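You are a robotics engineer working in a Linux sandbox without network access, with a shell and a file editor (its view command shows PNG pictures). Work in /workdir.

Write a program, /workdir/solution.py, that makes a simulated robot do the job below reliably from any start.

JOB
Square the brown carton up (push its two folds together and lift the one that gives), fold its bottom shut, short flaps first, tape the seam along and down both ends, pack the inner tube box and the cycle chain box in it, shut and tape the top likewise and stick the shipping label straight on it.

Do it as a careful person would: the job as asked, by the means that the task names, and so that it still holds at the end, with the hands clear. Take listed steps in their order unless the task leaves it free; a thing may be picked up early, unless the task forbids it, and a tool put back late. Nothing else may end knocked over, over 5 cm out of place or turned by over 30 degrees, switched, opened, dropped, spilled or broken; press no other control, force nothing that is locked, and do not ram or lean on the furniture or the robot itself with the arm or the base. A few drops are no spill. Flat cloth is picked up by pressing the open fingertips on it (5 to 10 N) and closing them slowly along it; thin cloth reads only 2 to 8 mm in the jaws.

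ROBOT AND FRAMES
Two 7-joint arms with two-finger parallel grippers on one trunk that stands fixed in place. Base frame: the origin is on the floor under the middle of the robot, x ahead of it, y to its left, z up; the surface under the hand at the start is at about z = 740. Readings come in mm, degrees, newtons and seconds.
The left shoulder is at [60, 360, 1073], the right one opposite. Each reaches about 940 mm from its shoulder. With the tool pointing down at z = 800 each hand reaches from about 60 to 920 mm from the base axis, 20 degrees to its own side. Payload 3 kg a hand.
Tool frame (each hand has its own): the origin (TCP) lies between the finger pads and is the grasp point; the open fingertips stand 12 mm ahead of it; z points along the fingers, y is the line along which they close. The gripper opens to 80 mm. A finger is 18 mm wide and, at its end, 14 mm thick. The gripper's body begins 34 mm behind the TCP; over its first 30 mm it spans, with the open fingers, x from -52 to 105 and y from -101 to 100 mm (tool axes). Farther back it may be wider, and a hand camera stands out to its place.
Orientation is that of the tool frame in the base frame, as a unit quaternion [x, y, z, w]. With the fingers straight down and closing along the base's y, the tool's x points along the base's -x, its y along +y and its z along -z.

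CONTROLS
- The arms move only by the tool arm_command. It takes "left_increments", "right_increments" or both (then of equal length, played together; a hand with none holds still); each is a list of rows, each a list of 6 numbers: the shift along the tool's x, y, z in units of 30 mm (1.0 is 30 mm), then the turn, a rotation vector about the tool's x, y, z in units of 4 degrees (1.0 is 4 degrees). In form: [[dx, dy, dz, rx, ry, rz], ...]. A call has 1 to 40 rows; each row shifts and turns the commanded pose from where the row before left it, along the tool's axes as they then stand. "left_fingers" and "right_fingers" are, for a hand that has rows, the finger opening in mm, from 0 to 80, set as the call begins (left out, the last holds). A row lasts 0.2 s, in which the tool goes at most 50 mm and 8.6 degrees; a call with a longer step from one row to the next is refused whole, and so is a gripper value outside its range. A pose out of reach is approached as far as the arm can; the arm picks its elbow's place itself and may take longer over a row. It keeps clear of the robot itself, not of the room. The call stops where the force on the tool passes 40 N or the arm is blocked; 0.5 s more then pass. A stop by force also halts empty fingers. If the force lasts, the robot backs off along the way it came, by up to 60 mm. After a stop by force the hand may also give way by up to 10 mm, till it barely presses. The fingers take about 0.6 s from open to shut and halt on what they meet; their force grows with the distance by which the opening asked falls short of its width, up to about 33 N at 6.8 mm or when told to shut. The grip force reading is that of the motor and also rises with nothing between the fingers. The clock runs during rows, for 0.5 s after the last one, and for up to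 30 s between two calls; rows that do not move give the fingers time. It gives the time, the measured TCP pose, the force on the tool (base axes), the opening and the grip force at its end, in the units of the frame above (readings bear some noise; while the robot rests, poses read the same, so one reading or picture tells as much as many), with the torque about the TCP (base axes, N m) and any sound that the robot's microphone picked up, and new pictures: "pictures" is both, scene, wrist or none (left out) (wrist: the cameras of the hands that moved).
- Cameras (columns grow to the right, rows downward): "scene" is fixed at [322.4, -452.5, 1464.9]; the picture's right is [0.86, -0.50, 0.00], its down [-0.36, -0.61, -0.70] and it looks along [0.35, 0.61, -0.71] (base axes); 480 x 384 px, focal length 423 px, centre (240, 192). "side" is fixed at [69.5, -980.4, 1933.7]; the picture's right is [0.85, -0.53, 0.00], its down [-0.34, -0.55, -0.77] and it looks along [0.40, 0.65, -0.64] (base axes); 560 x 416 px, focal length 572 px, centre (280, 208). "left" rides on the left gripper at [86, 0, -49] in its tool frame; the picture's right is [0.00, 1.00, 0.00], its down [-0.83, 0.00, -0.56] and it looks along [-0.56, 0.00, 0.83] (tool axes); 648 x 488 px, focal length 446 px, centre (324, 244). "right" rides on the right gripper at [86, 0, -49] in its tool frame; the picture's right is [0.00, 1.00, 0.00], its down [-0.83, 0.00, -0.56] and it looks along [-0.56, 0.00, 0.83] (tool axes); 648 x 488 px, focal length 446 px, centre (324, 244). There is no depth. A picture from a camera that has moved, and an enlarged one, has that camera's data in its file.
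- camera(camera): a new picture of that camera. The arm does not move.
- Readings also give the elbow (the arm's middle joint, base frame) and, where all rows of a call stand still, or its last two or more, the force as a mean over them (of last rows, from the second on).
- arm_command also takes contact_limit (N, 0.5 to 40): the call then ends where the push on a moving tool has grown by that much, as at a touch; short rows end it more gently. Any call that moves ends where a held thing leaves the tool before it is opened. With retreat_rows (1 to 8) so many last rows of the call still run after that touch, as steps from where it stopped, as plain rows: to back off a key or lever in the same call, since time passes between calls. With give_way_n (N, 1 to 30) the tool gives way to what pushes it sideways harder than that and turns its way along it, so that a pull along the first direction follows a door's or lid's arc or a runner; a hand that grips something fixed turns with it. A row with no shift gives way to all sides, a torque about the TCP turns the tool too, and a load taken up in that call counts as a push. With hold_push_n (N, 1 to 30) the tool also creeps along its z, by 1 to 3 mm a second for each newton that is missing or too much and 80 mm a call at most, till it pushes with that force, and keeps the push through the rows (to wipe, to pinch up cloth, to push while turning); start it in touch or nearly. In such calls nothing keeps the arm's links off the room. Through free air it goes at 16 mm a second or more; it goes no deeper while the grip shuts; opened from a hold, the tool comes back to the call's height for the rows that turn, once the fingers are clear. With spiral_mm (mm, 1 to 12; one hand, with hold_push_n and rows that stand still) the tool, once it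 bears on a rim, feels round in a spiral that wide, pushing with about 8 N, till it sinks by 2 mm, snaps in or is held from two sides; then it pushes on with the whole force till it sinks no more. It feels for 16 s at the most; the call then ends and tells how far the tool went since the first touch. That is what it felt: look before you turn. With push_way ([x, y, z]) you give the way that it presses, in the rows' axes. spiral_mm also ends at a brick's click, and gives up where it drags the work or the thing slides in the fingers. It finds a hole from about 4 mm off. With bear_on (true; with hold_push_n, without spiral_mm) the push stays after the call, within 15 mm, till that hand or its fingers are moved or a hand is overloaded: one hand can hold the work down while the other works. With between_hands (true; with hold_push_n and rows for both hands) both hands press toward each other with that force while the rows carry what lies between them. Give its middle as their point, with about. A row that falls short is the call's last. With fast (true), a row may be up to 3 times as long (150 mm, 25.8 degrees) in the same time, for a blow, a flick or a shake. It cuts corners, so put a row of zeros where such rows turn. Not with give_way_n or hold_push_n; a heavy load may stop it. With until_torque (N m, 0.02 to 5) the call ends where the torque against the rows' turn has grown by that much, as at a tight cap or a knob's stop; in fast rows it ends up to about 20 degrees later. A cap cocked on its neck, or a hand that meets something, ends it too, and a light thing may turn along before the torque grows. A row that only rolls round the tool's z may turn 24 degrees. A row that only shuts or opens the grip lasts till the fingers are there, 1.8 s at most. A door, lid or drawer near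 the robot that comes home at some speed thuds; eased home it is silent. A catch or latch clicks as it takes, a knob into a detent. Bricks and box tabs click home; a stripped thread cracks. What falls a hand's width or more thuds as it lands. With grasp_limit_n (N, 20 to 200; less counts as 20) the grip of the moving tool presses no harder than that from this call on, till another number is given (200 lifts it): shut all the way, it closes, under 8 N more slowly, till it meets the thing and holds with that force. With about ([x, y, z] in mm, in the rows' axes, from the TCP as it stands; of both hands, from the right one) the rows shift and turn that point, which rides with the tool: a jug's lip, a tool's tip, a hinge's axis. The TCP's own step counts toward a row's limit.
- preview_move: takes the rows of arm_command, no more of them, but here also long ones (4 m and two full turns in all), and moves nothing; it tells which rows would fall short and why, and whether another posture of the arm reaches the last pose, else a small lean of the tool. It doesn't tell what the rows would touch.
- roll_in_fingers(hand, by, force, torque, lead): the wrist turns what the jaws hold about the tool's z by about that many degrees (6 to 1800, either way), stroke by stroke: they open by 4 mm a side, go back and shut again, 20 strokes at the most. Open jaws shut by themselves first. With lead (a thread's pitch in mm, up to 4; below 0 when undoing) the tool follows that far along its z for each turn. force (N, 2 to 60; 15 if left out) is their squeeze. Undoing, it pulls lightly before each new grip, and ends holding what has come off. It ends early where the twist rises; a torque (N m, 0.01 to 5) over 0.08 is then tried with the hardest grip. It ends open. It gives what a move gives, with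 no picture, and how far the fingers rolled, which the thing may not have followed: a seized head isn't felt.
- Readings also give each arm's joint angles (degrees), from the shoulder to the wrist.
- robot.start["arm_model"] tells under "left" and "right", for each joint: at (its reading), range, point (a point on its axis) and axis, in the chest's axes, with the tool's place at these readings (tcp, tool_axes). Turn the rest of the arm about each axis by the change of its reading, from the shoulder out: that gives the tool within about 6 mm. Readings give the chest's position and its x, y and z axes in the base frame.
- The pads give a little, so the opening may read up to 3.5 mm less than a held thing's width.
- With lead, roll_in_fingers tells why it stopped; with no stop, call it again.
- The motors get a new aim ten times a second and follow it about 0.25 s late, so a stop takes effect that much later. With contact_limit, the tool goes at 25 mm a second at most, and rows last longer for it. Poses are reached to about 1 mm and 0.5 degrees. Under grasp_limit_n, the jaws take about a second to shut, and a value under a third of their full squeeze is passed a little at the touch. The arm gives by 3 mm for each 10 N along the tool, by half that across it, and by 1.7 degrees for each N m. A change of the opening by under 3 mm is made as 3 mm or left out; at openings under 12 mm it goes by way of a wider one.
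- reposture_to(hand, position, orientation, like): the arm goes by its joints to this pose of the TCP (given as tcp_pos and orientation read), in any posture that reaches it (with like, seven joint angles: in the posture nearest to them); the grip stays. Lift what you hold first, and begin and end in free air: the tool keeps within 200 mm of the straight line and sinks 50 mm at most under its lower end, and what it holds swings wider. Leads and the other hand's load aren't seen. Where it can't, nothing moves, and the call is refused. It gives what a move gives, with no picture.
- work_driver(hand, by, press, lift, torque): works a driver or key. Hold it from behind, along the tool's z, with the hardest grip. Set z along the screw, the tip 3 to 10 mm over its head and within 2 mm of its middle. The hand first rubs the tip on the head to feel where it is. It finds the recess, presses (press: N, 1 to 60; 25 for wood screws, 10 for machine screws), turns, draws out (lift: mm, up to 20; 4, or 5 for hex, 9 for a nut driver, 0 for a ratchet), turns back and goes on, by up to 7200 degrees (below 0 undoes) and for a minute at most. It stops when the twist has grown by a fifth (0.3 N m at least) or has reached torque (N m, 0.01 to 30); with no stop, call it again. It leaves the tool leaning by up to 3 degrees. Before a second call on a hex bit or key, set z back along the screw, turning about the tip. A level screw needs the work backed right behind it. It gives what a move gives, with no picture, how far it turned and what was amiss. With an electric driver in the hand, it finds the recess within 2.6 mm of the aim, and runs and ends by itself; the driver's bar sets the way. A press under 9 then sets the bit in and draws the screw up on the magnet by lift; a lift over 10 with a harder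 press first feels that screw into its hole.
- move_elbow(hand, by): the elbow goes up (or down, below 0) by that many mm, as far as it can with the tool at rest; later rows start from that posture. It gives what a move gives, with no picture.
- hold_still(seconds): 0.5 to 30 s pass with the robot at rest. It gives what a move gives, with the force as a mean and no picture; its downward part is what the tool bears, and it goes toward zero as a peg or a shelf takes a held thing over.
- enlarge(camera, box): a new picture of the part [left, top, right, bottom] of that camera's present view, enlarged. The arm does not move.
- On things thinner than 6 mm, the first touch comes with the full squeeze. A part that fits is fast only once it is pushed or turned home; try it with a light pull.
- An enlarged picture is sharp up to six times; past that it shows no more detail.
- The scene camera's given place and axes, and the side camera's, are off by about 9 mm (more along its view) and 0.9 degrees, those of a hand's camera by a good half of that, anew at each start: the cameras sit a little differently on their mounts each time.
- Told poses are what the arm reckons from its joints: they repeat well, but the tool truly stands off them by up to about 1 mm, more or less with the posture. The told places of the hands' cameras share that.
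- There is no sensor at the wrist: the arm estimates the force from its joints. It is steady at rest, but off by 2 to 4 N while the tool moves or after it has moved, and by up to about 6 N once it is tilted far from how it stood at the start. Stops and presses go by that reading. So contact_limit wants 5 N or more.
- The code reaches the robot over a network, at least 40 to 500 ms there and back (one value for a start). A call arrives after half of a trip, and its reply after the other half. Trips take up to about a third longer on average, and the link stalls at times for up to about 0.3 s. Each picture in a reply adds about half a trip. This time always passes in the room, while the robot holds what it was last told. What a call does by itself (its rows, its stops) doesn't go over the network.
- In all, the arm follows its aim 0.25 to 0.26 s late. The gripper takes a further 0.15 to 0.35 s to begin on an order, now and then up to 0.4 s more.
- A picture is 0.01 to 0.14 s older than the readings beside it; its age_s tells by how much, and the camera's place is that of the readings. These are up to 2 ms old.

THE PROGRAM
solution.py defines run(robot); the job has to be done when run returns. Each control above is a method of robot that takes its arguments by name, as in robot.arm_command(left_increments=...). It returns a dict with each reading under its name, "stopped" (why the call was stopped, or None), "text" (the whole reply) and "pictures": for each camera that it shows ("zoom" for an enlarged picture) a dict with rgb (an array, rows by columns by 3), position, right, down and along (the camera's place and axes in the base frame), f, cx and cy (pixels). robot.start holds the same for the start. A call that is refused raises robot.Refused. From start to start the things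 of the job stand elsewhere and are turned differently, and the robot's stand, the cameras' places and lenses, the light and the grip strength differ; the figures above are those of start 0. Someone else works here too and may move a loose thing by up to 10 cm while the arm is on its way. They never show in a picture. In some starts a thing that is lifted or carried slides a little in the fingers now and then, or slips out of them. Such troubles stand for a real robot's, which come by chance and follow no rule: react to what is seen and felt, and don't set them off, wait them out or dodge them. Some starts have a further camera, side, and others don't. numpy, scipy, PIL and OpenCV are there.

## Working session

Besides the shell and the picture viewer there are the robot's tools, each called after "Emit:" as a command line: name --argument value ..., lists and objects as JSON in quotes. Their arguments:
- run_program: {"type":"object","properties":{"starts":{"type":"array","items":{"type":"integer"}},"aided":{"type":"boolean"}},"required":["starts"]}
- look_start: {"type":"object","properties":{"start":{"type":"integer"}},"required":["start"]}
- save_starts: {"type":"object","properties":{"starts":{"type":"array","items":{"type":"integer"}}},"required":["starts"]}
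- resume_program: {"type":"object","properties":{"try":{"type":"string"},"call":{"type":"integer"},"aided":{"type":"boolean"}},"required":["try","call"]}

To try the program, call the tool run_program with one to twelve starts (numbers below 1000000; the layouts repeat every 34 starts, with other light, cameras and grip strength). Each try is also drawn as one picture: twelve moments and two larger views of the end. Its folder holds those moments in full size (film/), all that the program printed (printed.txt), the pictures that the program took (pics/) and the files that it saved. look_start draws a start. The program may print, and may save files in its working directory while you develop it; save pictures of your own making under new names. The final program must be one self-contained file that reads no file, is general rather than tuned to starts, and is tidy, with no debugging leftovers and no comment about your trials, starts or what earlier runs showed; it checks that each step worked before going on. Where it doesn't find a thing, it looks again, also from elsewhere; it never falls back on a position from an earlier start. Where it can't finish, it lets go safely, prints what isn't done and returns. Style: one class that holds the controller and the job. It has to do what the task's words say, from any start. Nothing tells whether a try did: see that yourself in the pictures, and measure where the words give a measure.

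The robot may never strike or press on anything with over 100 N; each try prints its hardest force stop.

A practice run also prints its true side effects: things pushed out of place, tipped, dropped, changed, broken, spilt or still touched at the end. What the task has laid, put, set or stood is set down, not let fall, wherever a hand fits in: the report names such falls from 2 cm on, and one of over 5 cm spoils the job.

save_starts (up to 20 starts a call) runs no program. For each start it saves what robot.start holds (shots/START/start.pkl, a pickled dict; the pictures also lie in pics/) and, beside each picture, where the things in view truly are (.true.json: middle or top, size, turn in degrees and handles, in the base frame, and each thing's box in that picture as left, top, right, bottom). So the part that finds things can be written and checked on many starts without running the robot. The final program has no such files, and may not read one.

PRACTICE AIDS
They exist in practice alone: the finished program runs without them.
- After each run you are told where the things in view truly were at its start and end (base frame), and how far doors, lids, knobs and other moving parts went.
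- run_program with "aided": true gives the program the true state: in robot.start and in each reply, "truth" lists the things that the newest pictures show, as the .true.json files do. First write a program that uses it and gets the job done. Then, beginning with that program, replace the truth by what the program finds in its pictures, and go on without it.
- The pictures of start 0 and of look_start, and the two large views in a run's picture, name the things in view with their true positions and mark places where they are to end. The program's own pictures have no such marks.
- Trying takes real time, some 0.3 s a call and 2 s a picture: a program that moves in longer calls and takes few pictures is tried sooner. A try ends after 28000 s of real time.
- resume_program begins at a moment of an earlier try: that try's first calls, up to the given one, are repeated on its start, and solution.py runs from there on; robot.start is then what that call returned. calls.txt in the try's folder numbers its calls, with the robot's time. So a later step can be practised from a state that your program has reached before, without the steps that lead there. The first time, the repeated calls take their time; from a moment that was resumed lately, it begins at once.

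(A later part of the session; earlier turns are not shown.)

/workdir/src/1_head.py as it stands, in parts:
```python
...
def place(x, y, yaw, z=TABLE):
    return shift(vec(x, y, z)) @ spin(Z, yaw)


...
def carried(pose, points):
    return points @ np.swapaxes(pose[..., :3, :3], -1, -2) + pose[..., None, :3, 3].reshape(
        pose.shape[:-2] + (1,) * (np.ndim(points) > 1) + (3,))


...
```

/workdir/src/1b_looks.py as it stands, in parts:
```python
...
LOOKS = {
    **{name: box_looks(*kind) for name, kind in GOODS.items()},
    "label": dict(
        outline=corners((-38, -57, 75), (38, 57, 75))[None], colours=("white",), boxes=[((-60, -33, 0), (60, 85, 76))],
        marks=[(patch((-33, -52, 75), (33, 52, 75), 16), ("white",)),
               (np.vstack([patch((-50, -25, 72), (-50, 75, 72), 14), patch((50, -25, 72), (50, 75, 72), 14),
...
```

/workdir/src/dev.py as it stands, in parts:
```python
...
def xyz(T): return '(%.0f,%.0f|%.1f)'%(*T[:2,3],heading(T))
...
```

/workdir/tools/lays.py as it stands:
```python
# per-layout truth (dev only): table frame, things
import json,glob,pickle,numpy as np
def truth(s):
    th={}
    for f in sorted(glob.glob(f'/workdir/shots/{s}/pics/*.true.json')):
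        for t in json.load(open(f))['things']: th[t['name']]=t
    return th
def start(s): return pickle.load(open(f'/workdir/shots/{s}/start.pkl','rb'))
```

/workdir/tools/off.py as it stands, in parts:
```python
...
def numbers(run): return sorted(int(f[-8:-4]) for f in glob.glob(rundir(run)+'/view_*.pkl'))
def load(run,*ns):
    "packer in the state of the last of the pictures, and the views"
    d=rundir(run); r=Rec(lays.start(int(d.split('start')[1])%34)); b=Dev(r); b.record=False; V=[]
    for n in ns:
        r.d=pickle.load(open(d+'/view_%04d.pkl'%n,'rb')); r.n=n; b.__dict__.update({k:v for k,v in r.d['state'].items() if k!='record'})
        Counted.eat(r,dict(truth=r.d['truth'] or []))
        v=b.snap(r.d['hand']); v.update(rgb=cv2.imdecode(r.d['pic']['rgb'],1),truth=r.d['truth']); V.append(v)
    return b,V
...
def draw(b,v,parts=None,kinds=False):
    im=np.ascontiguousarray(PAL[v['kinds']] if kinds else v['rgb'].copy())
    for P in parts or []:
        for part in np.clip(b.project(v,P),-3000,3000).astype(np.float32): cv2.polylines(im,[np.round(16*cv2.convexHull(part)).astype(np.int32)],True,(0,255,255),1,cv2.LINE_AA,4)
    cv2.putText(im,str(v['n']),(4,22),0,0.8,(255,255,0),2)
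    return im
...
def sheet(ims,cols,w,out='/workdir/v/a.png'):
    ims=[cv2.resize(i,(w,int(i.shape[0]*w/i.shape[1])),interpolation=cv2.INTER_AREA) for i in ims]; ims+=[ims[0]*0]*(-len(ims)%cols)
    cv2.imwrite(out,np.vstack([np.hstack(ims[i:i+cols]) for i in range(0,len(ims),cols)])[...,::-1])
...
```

Emit:
run_program --starts '[0,9,29]' --aided true

```text
start 0: the program ran to its end; ended at 1336 s after 619 calls; force stops 0; side effects: none; picture: runs/067_start0/film.png
truly, at the start (base frame, mm): brown carton middle [603.0, 145.0, 742.0], turned -92.0 degrees; inner tube box middle [616.0, 391.0, 764.0], turned 52.0 degrees; brown carton inside top [564.0, 147.0, 818.0], turned -92.0 degrees; cycle chain box middle [508.0, 329.0, 756.0], turned -99.0 degrees; shipping label middle [746.0, 372.0, 815.0], turned -120.0 degrees; brown carton back wall middle [599.0, -4.0, 751.0], turned to 178.0 degrees (shut 90.0, open 0.0); brown carton back bottom flap middle [515.0, -2.0, 751.0], turned to 0.0 degrees (shut 90.0, open 0.0); brown carton right wall middle [598.0, -40.0, 744.0], turned to 2.0 degrees (shut 90.0, open 0.0); brown carton right bottom flap middle [518.0, -37.0, 744.0], turned to -0.0 degrees (shut 90.0, open 0.0); brown carton back top flap middle [682.0, -7.0, 751.0], turned to 0.0 degrees (shut 90.0, open 0.0); brown carton front bottom flap middle [520.0, 148.0, 742.0], turned to 0.0 degrees (shut 90.0, open 0.0); brown carton left wall middle [605.0, 180.0, 748.0], turned to 2.0 degrees (shut 90.0, open 0.0); brown carton left bottom flap middle [525.0, 183.0, 748.0], turned to 0.0 degrees (shut 90.0, open 0.0); brown carton front top flap middle [687.0, 143.0, 742.0], turned to 0.0 degrees (shut 90.0, open 0.0);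 red tape gun middle [652.0, -233.0, 769.0], turned 5.0 degrees; brown carton left top flap middle [684.0, 178.0, 748.0], turned to 0.0 degrees (shut 90.0, open 0.0)
truly, at the end (base frame, mm): brown carton middle [555.0, 62.0, 787.0], turned 21.0 degrees; inner tube box middle [619.0, 4.0, 771.0], turned 108.0 degrees; brown carton inside top [583.0, -10.0, 748.0], turned 21.0 degrees; cycle chain box middle [544.0, -23.0, 763.0], turned -69.0 degrees; shipping label middle [605.0, -35.0, 835.0], turned 110.0 degrees; brown carton left top flap middle [512.0, -39.0, 829.0], turned to 89.9 degrees (shut 90.0, open 0.0); brown carton front top flap middle [569.0, 26.0, 833.0], turned to 90.2 degrees (shut 90.0, open 0.0); brown carton back top flap middle [591.0, -48.0, 833.0], turned to 90.2 degrees (shut 90.0, open 0.0); brown carton left wall middle [476.0, -52.0, 787.0], turned to 92.4 degrees (shut 90.0, open 0.0); red tape gun middle [655.0, -226.0, 769.0], turned 4.0 degrees; brown carton back wall middle [605.0, -84.0, 787.0], turned to 87.6 degrees (shut 90.0, open 0.0); brown carton right top flap middle [648.0, 17.0, 829.0], turned to 89.9 degrees (shut 90.0, open 0.0); brown carton left bottom flap middle [512.0, -39.0, 745.0], turned to 89.7 degrees (shut 90.0, open 0.0); brown carton front bottom flap middle [569.0, 26.0, 742.0], turned to 90.0 degrees (shut 90.0, open 0.0); brown carton right wall middle [684.0, 30.0, 787.0], turned to 92.4 degrees (shut 90.0, open 0.0); brown carton back bottom flap middle [591.0, -48.0, 742.0], turned to 90.0 degrees (shut 90.0, open 0.0)
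truly, parts that move: brown carton back wall turns from 90 (shut) to 0 (open) degrees: 178 at the start, 45 to 178 on the way, 87.6 at the end; brown carton back bottom flap turns from 90 (shut) to 0 (open) degrees: 0 at the start, -2 to 90.3 on the way, 90 at the end; brown carton right wall turns from 90 (shut) to 0 (open) degrees: 2 at the start, 2 to 135 on the way, 92.4 at the end; brown carton right bottom flap turns from 90 (shut) to 0 (open) degrees: -0 at the start, -0 to 115.9 on the way, 89.7 at the end; brown carton back top flap turns from 90 (shut) to 0 (open) degrees: 0 at the start, -2.1 to 90.3 on the way, 90.2 at the end; brown carton front bottom flap turns from 90 (shut) to 0 (open) degrees: 0 at the start, -1 to 90.3 on the way, 90 at the end; brown carton left wall turns from 90 (shut) to 0 (open) degrees: 2 at the start, 2 to 135 on the way, 92.4 at the end; brown carton left bottom flap turns from 90 (shut) to 0 (open) degrees: 0 at the start, 0 to 115.7 on the way, 89.7 at the end
8 t727 cpu101
  fold the short flaps: 0/1 score 17 #320 {77/139}{88/117}
    C q0.88 standing (533,-22|-0.3) sh 88 [ 1 -1 68 68]  err [-2.1 -0.6  0.5] ltf=69 lw=92 rtf=69 rw=92 #336
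== folding the top's long flaps #336 t769 cpu102
  fold the long flaps: 0/4 score 12 #340 {117/147}{174/230}
    C q0.91 standing (533,-22|-0.7) sh 88 [53 51 76 79]  err [-1.4 -1.1 -0.2] Ktf=52 ftf=53 lw=92 rw=92 #373
== taping the top #373 t860 cpu104
  turn the carton: 0/30 score 19 #376 {102/102}{132/132}
    C q0.91 standing (562,19|89.1) sh 89 [51 51 79 75]  err [-0.3 -0.1 -0.2] Ktf=52 ftf=53 lw=92 rw=92 #394
== taping the top #394 t904 cpu110
<tape  [0.1 1.9] -0.6>  take the tape gun: 0/1 score 19 #406 {83/122}  tape the seam: 1/9 score 12 #415 {279/283}[l 15>18 +2mm][r 6>6 +0mm][r 4>10 +3mm][l 30>24 -3mm][r 4>5 +7mm]  put the tape gun back: 0/1 score 19 #445 {88/123}
    C q0.82 standing (563,21|89.3) sh 86 [90 90 90 90]  err [-0.8 -2.  -0.2] lw=92 rw=92 #458
== taking the label #458 t1040 cpu113
<label [-0.  -0.5] 0.8>  take the label: 3/56 score 2 #466 {71/72}   !stop #473 L [661 419 823] F[ 0 -1 -1] o0 R [ 690 -203 1102] F[1 0 2] o50 17
While taking the label, a move fell short: stopped in row 8 (left hand): the held thing left the tool; the commanded pose is now the measured one; looking again.

    C q0.90 standing (563,21|89.3) sh 88 [90 90 90 90]  err [-0.5 -2.1 -0.2] lw=92 rw=92 #482
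== sticking the label on #482 t1079 cpu114
  carry the label over: 3/4 score 4 #484 {116/118}  hold the label down: 2/4 score 2 #491 [r 23>9 -6mm]== pressing the label down #501 t1125 cpu115
While pressing the label down, the label is not seen on the carton; looking again.

    C q0.85 standing (564,20|89.4) sh 87 [90 90 90 90]  err [-1.6 -1.5 -0.2] lw=92 rw=92 #515
== taking the label #515 t1142 cpu115
<label [ 0.5 -0.7] 0.4>  turn the carton: 2/12 score 20 #523 {146/146}{99/99}
    C q0.77 standing (579,-10|110.6) sh 87 [89 89 90 90]  err [-0.2 -1.4 -0.2] lw=92 rw=92 #541
== taking the label #541 t1196 cpu128
<label [ 0.5 -0.7] 0.6>  take the label: 4/56 score 3 #549 {61/85}
    C q0.89 standing (579,-10|110.9) sh 87 [89 89 90 90]  err [-0.3 -1.7 -0.2] lw=92 rw=92 #565
== sticking the label on #565 t1238 cpu129
  carry the label over: 0/4 score 4 #566 {60/62}  hold the label down: 0/4 score 3 #573 [r 11>11 +0mm]== pressing the label down #581 t1276 cpu129
  press the label down: 4/8 score 20 #592 [r 7>12 +2mm][r 13>13 +0mm][r 14>12 -1mm][r 10>10 +0mm][r 11>11 +0mm]The job is done.

start 9: the program ran to its end; ended at 1553 s after 708 calls; force stops 2, the hardest at 44 N; side effects: none; picture: runs/067_start9/film.png
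truly, at the start (base frame, mm): brown carton middle [578.0, 195.0, 742.0], turned -90.0 degrees; inner tube box middle [561.0, 505.0, 764.0], turned -116.0 degrees; brown carton inside top [538.0, 195.0, 818.0], turned -90.0 degrees; cycle chain box middle [463.0, 425.0, 756.0], turned -95.0 degrees; shipping label middle [683.0, 435.0, 815.0], turned -90.0 degrees; brown carton back bottom flap middle [494.0, 45.0, 751.0], turned to 0.0 degrees (shut 90.0, open 0.0); brown carton back wall middle [578.0, 45.0, 751.0], turned to 178.0 degrees (shut 90.0, open 0.0); brown carton front bottom flap middle [494.0, 195.0, 742.0], turned to 0.0 degrees (shut 90.0, open 0.0); brown carton left bottom flap middle [498.0, 230.0, 748.0], turned to 0.0 degrees (shut 90.0, open 0.0); brown carton left wall middle [578.0, 230.0, 748.0], turned to 2.0 degrees (shut 90.0, open 0.0); brown carton back top flap middle [662.0, 45.0, 751.0], turned to 0.0 degrees (shut 90.0, open 0.0); brown carton front top flap middle [662.0, 195.0, 742.0], turned to 0.0 degrees (shut 90.0, open 0.0); red tape gun middle [602.0, -183.0, 769.0], turned 5.0 degrees; brown carton left top flap middle [658.0, 230.0, 748.0], turned to 0.0 degrees (shut 90.0, open 0.0)
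truly, at the end (base frame, mm): brown carton middle [528.0, -14.0, 787.0], turned 162.0 degrees; inner tube box middle [527.0, 68.0, 770.0], turned -108.0 degrees; brown carton inside top [552.0, 59.0, 748.0], turned 162.0 degrees; cycle chain box middle [585.0, 47.0, 763.0], turned -110.0 degrees; shipping label middle [542.0, 36.0, 835.0], turned -103.0 degrees; brown carton right top flap middle [485.0, 79.0, 829.0], turned to 90.0 degrees (shut 90.0, open 0.0); brown carton front top flap middle [540.0, 22.0, 833.0], turned to 90.3 degrees (shut 90.0, open 0.0); brown carton right wall middle [449.0, 93.0, 787.0], turned to 92.4 degrees (shut 90.0, open 0.0); brown carton back top flap middle [570.0, 94.0, 833.0], turned to 90.2 degrees (shut 90.0, open 0.0); red tape gun middle [606.0, -181.0, 769.0], turned 7.0 degrees; brown carton left top flap middle [626.0, 37.0, 829.0], turned to 90.0 degrees (shut 90.0, open 0.0); brown carton back wall middle [582.0, 130.0, 787.0], turned to 87.6 degrees (shut 90.0, open 0.0); brown carton left wall middle [662.0, 24.0, 787.0], turned to 92.4 degrees (shut 90.0, open 0.0); brown carton front bottom flap middle [540.0, 22.0, 742.0], turned to 90.0 degrees (shut 90.0, open 0.0); brown carton back bottom flap middle [570.0, 94.0, 742.0], turned to 90.0 degrees (shut 90.0, open 0.0); hub cone middle [588.0, -365.0, 747.0], turned -90.0 degrees
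truly, parts that move: brown carton back bottom flap turns from 90 (shut) to 0 (open) degrees: 0 at the start, -2.1 to 90.3 on the way, 90 at the end; brown carton back wall turns from 90 (shut) to 0 (open) degrees: 178 at the start, 45 to 178 on the way, 87.6 at the end; brown carton front bottom flap turns from 90 (shut) to 0 (open) degrees: 0 at the start, -0.1 to 90.3 on the way, 90 at the end; brown carton left bottom flap turns from 90 (shut) to 0 (open) degrees: 0 at the start, 0 to 115.6 on the way, 89.7 at the end; brown carton left wall turns from 90 (shut) to 0 (open) degrees: 2 at the start, 2 to 135 on the way, 92.4 at the end; brown carton back top flap turns from 90 (shut) to 0 (open) degrees: 0 at the start, -1.8 to 90.3 on the way, 90.2 at the end; brown carton front top flap turns from 90 (shut) to 0 (open) degrees: 0 at the start, -0.2 to 90.3 on the way, 90.3 at the end; brown carton left top flap turns from 90 (shut) to 0 (open) degrees: 0 at the start, 0 to 116 on the way, 90 at the end
2|-0.3) sh 87 [ 0  1 67 71]  err [ 0.4  0.1 -0.2] ltf=69 lw=92 rtf=68 rw=92 #446
== folding the top's long flaps #446 t1031 cpu121
  fold the long flaps: 0/4 score 12 #450 {179/188}{202/218}
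    C q0.95 standing (489,62|-0.4) sh 87 [53 54 78 85]  err [ 1.2  0.5 -0.2] Ktf=53 ftf=52 lw=92 rw=92 #483
== taping the top #483 t1123 cpu123
  turn the carton: 27/30 score 19 #486 {96/96}{150/150}   !stop #495 L [479 160 833] F[ 0 -1 -1] o36 R [630 -43 836] F[ 2  0 -4] o36 18
While taping the top, a move fell short: stopped in row 22 (left hand): the held thing left the tool; the commanded pose is now the measured one; looking again.

    C q0.38 standing (574,16|-20.9) sh 93 [ 91 -15  51  85]  err [-11.9  10.7  -0.2] Ktf=53 ftf=52 lw=92 rw=92 #505

    C q0.95 standing (555,59|71.5) sh 88 [54 53 84 86]  err [-0.6  0.3 -0.2] Ktf=53 ftf=52 lw=92 rw=92 #505
== taping the top #505 t1175 cpu132
<tape  [-2.3  1. ] 0.1>  take the tape gun: 0/1 score 20 #515 {137/144}   !stop #521 L [607 -34 991] F[ 1 -1  0] o36 R [ 566 -204  880] F[ 1  1 -2] o0 18
While taping the top, a move fell short: stopped in row 6 (right hand): the held thing left the tool; the commanded pose is now the measured one; looking again.

    C q0.85 standing (554,59|71.8) sh 87 [54 54 83 87]  err [ 0.   0.2 -0.2] Ktf=53 ftf=52 lw=92 rw=92 #529
== putting the tape gun back #529 t1218 cpu134
<tape  [-0.8 -3.1] -0.3><tape  [-1.3 -3.5] -0.5>  take the tape gun: 0/1 score 20 #542 {119/135}  put the tape gun back: 0/1 score 20 #551 {145/149}
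    C q0.94 standing (554,59|71.7) sh 88 [55 53 79 88]  err [ 0.2  0.1 -0.2] Ktf=53 ftf=52 lw=92 rw=92 #563
== taping the top #563 t1273 cpu135
<tape  [-1.2 -0.4] 1.0>  take the tape gun: 0/1 score 20 #573 {139/149}  tape the seam: 0/9 score 3 #582 {273/277}[l 15>20 +2mm][r 6>7 +1mm][r 6>8 +2mm][l 29>24 -2mm][r 1>6 +9mm]  put the tape gun back: 0/1 score 18 #613 {147/149}
    C q0.88 standing (555,58|71.5) sh 88 [90 90 90 90]  err [-0.3  0.6 -0.2] lw=92 rw=92 #626
== taking the label #626 t1408 cpu138
<label [0.8 0.1] -0.0>  take the label: 3/56 score 6 #634 {78/84}
    C q0.85 standing (555,58|71.6) sh 88 [90 90 90 90]  err [-0.5  0.7 -0.2] lw=92 rw=92 #650
== sticking the label on #650 t1451 cpu140
  carry the label over: 3/4 score 7 #653 {169/169}  hold the label down: 2/4 score 2 #660 [r 26>11 -7mm]== pressing the label down #670 t1498 cpu140
  press the label down: 4/8 score 20 #679 [r 8>12 +1mm][r 16>12 -2mm][r 10>10 +0mm][r 8>11 +1mm][r 12>12 +0mm]The job is done.

start 29: the program ran to its end; ended at 886 s after 507 calls; force stops 0; side effects: none; picture: runs/067_start29/film.png
truly, at the start (base frame, mm): inner tube box middle [734.0, -48.0, 764.0], turned 123.0 degrees; brown carton inside top [597.0, -268.0, 818.0], turned -105.0 degrees; cycle chain box middle [819.0, 34.0, 756.0], turned -7.0 degrees; shipping label middle [826.0, -128.0, 815.0], turned -130.0 degrees; brown carton back bottom flap middle [515.0, -401.0, 751.0], turned to 0.0 degrees (shut 90.0, open 0.0); brown carton front bottom flap middle [554.0, -256.0, 742.0], turned to 0.0 degrees (shut 90.0, open 0.0); brown carton back wall middle [596.0, -423.0, 751.0], turned to 178.0 degrees (shut 90.0, open 0.0); brown carton left bottom flap middle [567.0, -223.0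, 748.0], turned to 0.0 degrees (shut 90.0, open 0.0); red tape gun middle [438.0, -555.0, 769.0], turned -40.0 degrees; brown carton left wall middle [644.0, -244.0, 748.0], turned to 2.0 degrees (shut 90.0, open 0.0); brown carton back top flap middle [677.0, -445.0, 751.0], turned to 0.0 degrees (shut 90.0, open 0.0); brown carton front top flap middle [716.0, -300.0, 742.0], turned to 0.0 degrees (shut 90.0, open 0.0); brown carton left top flap middle [721.0, -265.0, 748.0], turned to 0.0 degrees (shut 90.0, open 0.0); hub cone middle [299.0, -674.0, 747.0], turned -135.0 degrees
truly, at the end (base frame, mm): brown carton middle [698.0, -253.0, 787.0], turned -75.0 degrees; inner tube box middle [617.0, -252.0, 770.0], turned -160.0 degrees; brown carton inside top [624.0, -273.0, 748.0], turned -75.0 degrees; cycle chain box middle [819.0, 34.0, 756.0], turned -7.0 degrees; shipping label middle [826.0, -128.0, 815.0], turned -130.0 degrees; brown carton back top flap middle [552.0, -299.0, 871.0], turned to 0.7 degrees (shut 90.0, open 0.0); brown carton right top flap middle [654.0, -384.0, 867.0], turned to 0.0 degrees (shut 90.0, open 0.0); brown carton left top flap middle [595.0, -168.0, 867.0], turned to 0.2 degrees (shut 90.0, open 0.0); brown carton front top flap middle [698.0, -253.0, 871.0], turned to -0.1 degrees (shut 90.0, open 0.0); brown carton back wall middle [551.0, -299.0, 788.0], turned to 92.6 degrees (shut 90.0, open 0.0); brown carton right wall middle [654.0, -384.0, 787.0], turned to 87.4 degrees (shut 90.0, open 0.0); brown carton left wall middle [595.0, -168.0, 787.0], turned to 87.4 degrees (shut 90.0, open 0.0); brown carton back bottom flap middle [588.0, -289.0, 742.0], turned to 89.9 degrees (shut 90.0, open 0.0); brown carton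 right bottom flap middle [642.0, -347.0, 746.0], turned to 89.7 degrees (shut 90.0, open 0.0); brown carton left bottom flap middle [607.0, -204.0, 746.0], turned to 89.7 degrees (shut 90.0, open 0.0)
truly, parts that move: brown carton back bottom flap turns from 90 (shut) to 0 (open) degrees: 0 at the start, -2 to 90.3 on the way, 89.9 at the end; brown carton front bottom flap turns from 90 (shut) to 0 (open) degrees: 0 at the start, -0.6 to 90.3 on the way, 89.9 at the end; brown carton back wall turns from 90 (shut) to 0 (open) degrees: 178 at the start, 45 to 178 on the way, 92.6 at the end; brown carton left bottom flap turns from 90 (shut) to 0 (open) degrees: 0 at the start, 0 to 115.4 on the way, 89.7 at the end; brown carton left wall turns from 90 (shut) to 0 (open) degrees: 2 at the start, 2 to 135 on the way, 87.4 at the end; brown carton back top flap turns from 90 (shut) to 0 (open) degrees: 0 at the start, -0.4 to 2.6 on the way, 0.7 at the end; brown carton front top flap turns from 90 (shut) to 0 (open) degrees: 0 at the start, -1.8 to 2.1 on the way, -0.1 at the end; brown carton left top flap turns from 90 (shut) to 0 (open) degrees: 0 at the start, 0 to 0.2 on the way, 0.2 at the end
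  put the tape gun back: 0/1 score 19 #230 {136/139}
    C q0.88 standing (627,-271|72.5) sh 87 [90 90 90 90]  err [-1.4  0.   0.5] lw=87 rw=87 #242
== turning the carton over #242 t521 cpu71
  lay the carton down: 61/90 score 15 #246 {102/160}{135/167}
    C q0.89 on its end (587,-349|88.6) sh 93 [0 0 1 0]  err [-0.2  1.3  0.1] rw=87 #268
== standing the carton up, top uppermost #268 t566 cpu73
  stand the carton up: 40/96 score 5 #278 {116/120}
    C q0.87 standing (624,-277|15.3) sh 92 [0 5 0 2]  err [ 0.2  1.2 -0.2] lw=87 rw=87 #296
== packing the inner tube box #296 t616 cpu82
<inner [-1.7  2.1] -0.7>  pack the inner tube box: 72/96 score 12 #308 {78/111}<inner tube box?>While packing the inner tube box, the inner tube box is not seen in the carton; looking again.

    C q0.89 standing (625,-278|15.2) sh 92 [1 0 0 2]  err [-0.8  1.6  0. ] lw=87 rw=87 #329
== packing the inner tube box #329 t677 cpu84
<inner tube box?><inner tube box?><inner tube box?><inner tube box?>While packing the inner tube box, the inner tube box is not found; looking again.
<cycle chain box?>
    C q0.86 standing (624,-277|15.0) sh 92 [ 1 -1 -2  1]  err [0.3 1.  0. ] lw=87 rw=87 #363
== packing the inner tube box #363 t716 cpu87
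<inner tube box?><inner tube box?><inner tube box?><inner tube box?>While packing the inner tube box, the inner tube box is not found; looking again.

    C q0.89 standing (625,-277|15.1) sh 92 [ 1  0 -1  1]  err [-0.8  1.3  0. ] lw=87 rw=87 #397
== packing the inner tube box #397 t757 cpu89
<inner tube box?><inner tube box?><inner tube box?><inner tube box?>While packing the inner tube box, the inner tube box is not found; looking again.
<cycle chain box?>
    C q0.86 standing (624,-277|15.1) sh 93 [ 0  0 -1  1]  err [0.4 0.7 0. ] lw=87 rw=87 #435
== packing the inner tube box #435 t803 cpu92
<inner tube box?><inner tube box?><inner tube box?><inner tube box?>While packing the inner tube box, the inner tube box is not found; looking again.

    C q0.90 standing (625,-277|15.2) sh 91 [ 1 -2 -1  1]  err [-0.3  0.9  0. ] lw=87 rw=87 #469
== packing the inner tube box #469 t840 cpu95
<inner tube box?><inner tube box?><inner tube box?><inner tube box?>While packing the inner tube box, the inner tube box is not found; looking again.

    C q0.83 standing (625,-277|14.8) sh 93 [ 0  5 -1  0]  err [-0.2  1.1  0. ] lw=87 rw=87 #507
== packing the inner tube box #507 t886 cpu98
Not done: packing the inner tube box and what follows it (it failed again and again).
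```

```bash
cd /workdir; cat /tmp/fake.txt | cut -c1-330; grep -h -B1 -A1 -E '!stop|While' runs/067_start9/printed.txt | cut -c1-260 | head -40
```

```text
0 #441 86s (198,-497|-136) (141,-552|-136) (105,-505|0) (145,-505|85) (208,-463|110) (99,-545|0) pack:1 (141,-505|85) hold:3 OK
1 #467 98s (174,-473|-124) (130,-539|-124) (145,-505|-15) (141,-465|85) (163,-463|110) (99,-545|-0) (141,-505|85) (175,-395|50) take:1 carr:1 hold:3 OK
2 #462 103s (151,-487|-48) (198,-523|-136) (141,-578|-136) (145,-555|-15) (141,-515|85) (163,-463|110) (99,-515|0) pack:1 (141,-555|85) hold:3 OK
3 #451 86s (79,-499|-88) (82,-578|-88) (99,-515|0) (141,-515|85) (163,-463|110) (141,-555|85) carr:3 hold:3 OK
4 #448 80s (198,-523|-136) (141,-578|-136) (99,-475|0) (195,-515|85) (208,-463|110) (115,-475|-0) (195,-475|85) hold:3 OK
5 #444 80s (198,-499|-136) (141,-554|-136) (235,-515|-15) (155,-475|85) (163,-463|110) (99,-515|-0) pack:-1 (195,-475|85) hold:3 OK
6 #434 75s (233,-425|-124) (189,-491|-124) (105,-505|0) (141,-465|85) (163,-463|110) (99,-545|-0) pack:1 (141,-505|85) hold:3 OK
7 #445 74s (198,-473|-136) (141,-528|-136) (185,-465|-15) (141,-465|85) (163,-463|110) (99,-545|-0) pack:1 (141,-505|85) hold:3 OK
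8 #448 80s (211,-473|-136) (154,-528|-136) (195,-505|-15) (155,-425|85) (208,-463|110) (99,-505|0) (195,-505|85) hold:3 OK
9 #446 80s (211,-475|-136) (154,-530|-136) (115,-475|0) (195,-515|85) (208,-463|110) (99,-515|0) pack:1 (195,-475|85) hold:3 OK
10 #434 77s (209,-473|-136) (152,-528|-136) (185,-465|-15) (141,-465|85) (163,-463|110) (99,-545|-0) pack:1 (141,-505|85) hold:3 OK
11 #442 71s (174,-475|-124) (130,-541|-124) (127,-595|-15) (156,-475|70) (160,-425|90) (99,-515|0) (156,-515|70) hold:3 OK
12 #479 83s (75,-478|-147) (90,-478|-136) (88,-557|-136) (160,-371|15) (169,-399|70) (164,-437|90) (159,-484|0) (161,-484|85) no-hold  OK
13 #435 81s (209,-497|-136) (152,-552|-136) (145,-505|-15) (141,-465|85) (142,-475|90) (127,-465|15) (141,-505|85) hold:3 OK
14 #462 67s (109,-461|-125) (123,-539|-125) (160,-427|15) (159,-427|70) tape:3 (164,-437|90) (159,-484|0) pack:-1 (161,-484|85) no-hold  OK
15 #448 81s (211,-477|-136) (154,-532|-136) (235,-525|-15) (155,-525|85) (163,-487|70) (235,-485|30) pack:1 (195,-525|85) take:4 hold:3 OK
16 #444 85s (211,-451|-136) (154,-506|-136) (235,-475|-15) (155,-475|85) (163,-463|110) (99,-475|0) pack:1 (195,-475|85) hold:3 OK
17 #217 82s (261,-425|-112) (231,-498|-112) (285,-505|-15) (205,-465|85) (308,-437|70) (125,-465|0)FAILED pack the inner tube box [-99. -99. -99. -99. -99.]
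    left: left -29@0 label 12@2 | arm -15 q7 14@2/18 own -30@6 miss 0 
18 #439 92s (198,-497|-136) (141,-552|-136) (99,-545|0) (141,-465|85) (163,-463|110) (99,-545|-0) (141,-505|85) hold:3 OK
19 #240 78s (198,-523|-136) (141,-578|-136) (155,-555|0) (155,-475|85) (142,-475|90) (99,-475|0)FAILED pack the cycle chain box [-99. -99. -99. -99. -99.]
    left: left -31@0 | arm -2498 q7 0@18/26 own -72@2 miss 4 
20 #445 81s (198,-497|-136) (141,-552|-136) (135,-465|-15) (156,-545|70) (163,-487|70) (127,-545|-15) pack:-2 (156,-465|70) take:2 hold:2 OK
21 #450 93s (214,-475|-148) (147,-517|-148) (285,-515|-15) (147,-475|100) (163,-463|110) (205,-475|15) pack:1 (205,-515|85) hold:3 OK
22 #439 77s (198,-473|-136) (141,-528|-136) (135,-465|-15) (175,-545|70) (142,-475|90) (99,-545|-0) (156,-465|70) hold:3 OK
23 #433 85s (198,-497|-136) (141,-552|-136) (185,-465|-15) (141,-465|85) (163,-463|110) (99,-505|-0) pack:1 (141,-505|85) hold:3 OK
24 #196 46s (90,-481|-136) squa:2 (88,-560|-136) (169,-413|0) fold:3 (169,-413|85) (164,-444|90)FAILED stand the carton up [-30.3 -87.  -99.  -99.  -99. ]
    left: | arm -6 q7 0@17/22 own 53@1 miss 0 
25 #449 97s (119,-475|-100) (105,-553|-100) (255,-515|0) (175,-435|100) (258,-463|110) (335,-435|-15) hold:3 OK
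26 #446 87s (235,-427|-64) (270,-498|-64) (235,-475|15) (155,-475|85) (163,-463|110) (99,-515|-0) (195,-475|85) hold:3 OK
27 #225 64s (90,-481|-127) (90,-481|-136) squa:2 (88,-560|-136) (159,-385|0) fold:4 (169,-413|85) (187,-480|90) stan:-0 !!   File "<string>", line 360, in move
  File "/workdir/tools/fake.py", line 19, in arm_command
    if r.any(): q,e=s.k.solve(h,T,q,2); assert e[0]<3,'fell short'
                                               ^^^^^^
AssertionError: fell short
 
28 #453 57s (214,-523|-148) (147,-565|-148) (185,-555|15) (145,-555|85) (258,-513|110) (225,-515|-15) (141,-515|85) take:3 hold:3 OK
29 #456 72s (75,-496|-136) (74,-575|-136) (168,-399|15) (168,-399|70) (186,-509|90) stan:3 (168,-513|0) (161,-484|85) [1view] no-hold  OK
30 #488 113s (106,-497|-100) squa:3 (92,-575|-100) (305,-505|-15) (225,-465|85) (260,-425|90) (305,-425|-15) pack:1 pack:3 (235,-465|50) take:4 carr:2 hold:3 OK
31 #445 91s (174,-473|-124) (130,-539|-124) (205,-505|0) (147,-425|100) (208,-463|110) (165,-465|-0) (205,-505|85) hold:3 OK
32 #434 72s (183,-497|-124) (139,-563|-124) (135,-465|-15) (156,-545|70) (163,-487|70) (127,-545|-15) (156,-465|70) take:2 hold:3 OK
33 #440 71s slid:3 (185,-499|-124) (141,-565|-124) (145,-555|-15) (141,-515|85) (142,-475|90) (127,-555|-15) (145,-475|85) hold:3 OK
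== taping the bottom #172 t436 cpu92
<tape  [-1.   0.2] 1.3>  take the tape gun: 0/1 score 20 #182 {137/146}  tape the seam: 0/9 score 16 #191 {284/314}[l 21>21 +0mm][r 7>7 +0mm][r 5>11 +2mm][l 30>22 -3mm][r 2>4 +11mm]   !stop #216 L [478 162 924] F[1 1 5] o69 R [ 265   80 1030] F[-1  2 -7] o22 1
  put the tape gun back: 0/1 score 19 #223 {142/149}While taping the bottom, a move fell short: stopped in row 8 (right hand): the force on the tool passed its limit at 44 N (the readings are from after the stop); the commanded pose is now the measured one; lo

--
== packing the cycle chain box #368 t867 cpu117
<cycle [0.6 0. ] -0.0>  pack the cycle chain box: 12/48 score 19 #377 {105/105}   !stop #383 L [462 424 894] F[0 0 0] o24 R [ 281 -599 1270] F[ 3 -2  0] o58 17
   !stop #385 L [462 425 784] F[0 0 1] o38 R [ 281 -599 1270] F[ 2 -1 -2] o58 17
While backing off, a move fell short: stopped in row 2 (left hand): the force on the tool passed its limit at 40 N (the readings are from after the stop); the commanded pose is now the measured one
While packing the cycle chain box, a move fell short: stopped in row 7 (left hand): the held thing left the tool; the commanded pose is now the measured one; looking again.

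--
== taping the top #483 t1123 cpu123
  turn the carton: 27/30 score 19 #486 {96/96}{150/150}   !stop #495 L [479 160 833] F[ 0 -1 -1] o36 R [630 -43 836] F[ 2  0 -4] o36 18
While taping the top, a move fell short: stopped in row 22 (left hand): the held thing left the tool; the commanded pose is now the measured one; looking again.

--
== taping the top #505 t1175 cpu132
<tape  [-2.3  1. ] 0.1>  take the tape gun: 0/1 score 20 #515 {137/144}   !stop #521 L [607 -34 991] F[ 1 -1  0] o36 R [ 566 -204  880] F[ 1  1 -2] o0 18
While taping the top, a move fell short: stopped in row 6 (right hand): the held thing left the tool; the commanded pose is now the measured one; looking again.
```

```bash
cd /workdir && cat > /tmp/t.py <<'E'
exec(open('/workdir/tools/off.py').read().split("if __name__")[0])
ims=[]
N=[n for n in numbers('067_start29') if 318<n<335]; print(N)
for n in N[:3]:
    b,V=load('067_start29',n); t=[t for t in V[0]['truth'] if t['name']=='inner tube box']
    P=[carried(place(617,-252,-160,747),LOOKS['inner tube box']['outline'])]
    ims+=[draw(b,V[0],P),draw(b,V[0],P,True)]
N=[n for n in numbers('067_start9') if 636<n<680]; print(N)
for n in N:
    b,V=load('067_start9',n); print(n,[(t['centre'],t['yaw']) for t in V[0]['truth'] if t['name']=='shipping label'],end='; ')
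    ims+=[draw(b,V[0])]
print(Rotation.from_matrix(b.label_grip[:3,:3]).as_euler('ZYX',degrees=True), xyz(b.label_spot))
N=[n for n in numbers('067_start9') if 190<n<240]; print(N)
for n in N[:3]:
    b,V=load('067_start9',n); ims+=[draw(b,V[0])]
sheet(ims,4,400)
E
python3 /tmp/t.py; grep -B3 -A3 '#216' runs/067_start9/printed.txt | cut -c1-150 | tail -4;  sed -n '194,218p' runs/067_start9/calls.txt | cut -c1-60 | tr '\n' ';'
```

```text
[322, 327, 329, 333]
[644, 648, 650, 656, 674, 676]
644 [([606.0, 442.0, 960.0], -85.0)]; 648 [([606.0, 442.0, 961.0], -85.0)]; 650 [([606.0, 442.0, 961.0], -85.0)]; 656 [([561.0, 30.0, 956.0], -102.0)]; 674 [([542.0, 36.0, 836.0], -103.0)]; 676 [([542.0, 36.0, 836.0], -103.0)]; <tape  [-1.   0.2] 1.3>  take the tape gun: 0/1 score 20 #182 {137/146}  tape the seam: 0/9 score 16 #191 {284/314}[l 21>21 +0mm][r 7>7 +0mm][r 5>11 +
  put the tape gun back: 0/1 score 19 #223 {142/149}While taping the bottom, a move fell short: stopped in row 8 (right hand): the force on the tool p

    C q0.91 standing (492,103|96.3) sh 93 [81 84 86 85]  err [ 0.6 -0.3  0.5] lw=92 rw=92 #236
194 478.2 s arm_command;195 481.6 s arm_command;196 484.2 s arm_command;197 486.7 s arm_command;198 489.3 s arm_command;199 493.1 s arm_command;200 494.7 s arm_command;201 495.7 s arm_command;202 497.9 s arm_command;203 502.9 s arm_command;204 511.7 s arm_command;205 514.6 s arm_command;206 518.0 s arm_command;207 520.0 s arm_command;208 521.0 s arm_command;209 524.4 s arm_command;210 526.1 s arm_command;211 527.1 s arm_command;212 528.1 s arm_command;213 529.2 s arm_command;214 530.1 s arm_command;215 531.2 s arm_command;216 533.6 s arm_command;217 536.5 s arm_command;218 537.7 s arm_command;Traceback (most recent call last):
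  File "/tmp/t.py", line 12, in <module>
    print(Rotation.from_matrix(b.label_grip[:3,:3]).as_euler('ZYX',degrees=True), xyz(b.label_spot))
                                                                                  ~~~^^^^^^^^^^^^^^
  File "<string>", line 1660, in xyz
TypeError: 'NoneType' object is not subscriptable
```

View /workdir/v/a.png

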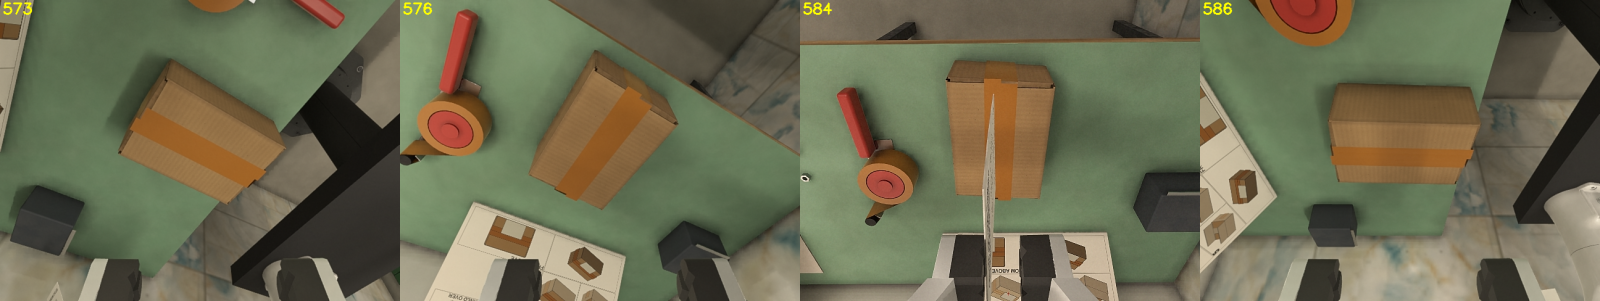

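```bash
cd /workdir && sed -i 's/, xyz(b.label_spot))/)/' /tmp/t.py && python3 /tmp/t.py | tail -3
```

```text
[644, 648, 650, 656, 674, 676]
644 [([606.0, 442.0, 960.0], -85.0)]; 648 [([606.0, 442.0, 961.0], -85.0)]; 650 [([606.0, 442.0, 961.0], -85.0)]; 656 [([561.0, 30.0, 956.0], -102.0)]; 674 [([542.0, 36.0, 836.0], -103.0)]; 676 [([542.0, 36.0, 836.0], -103.0)]; [-90.  30.   0.]
[193, 229, 234, 236]
```

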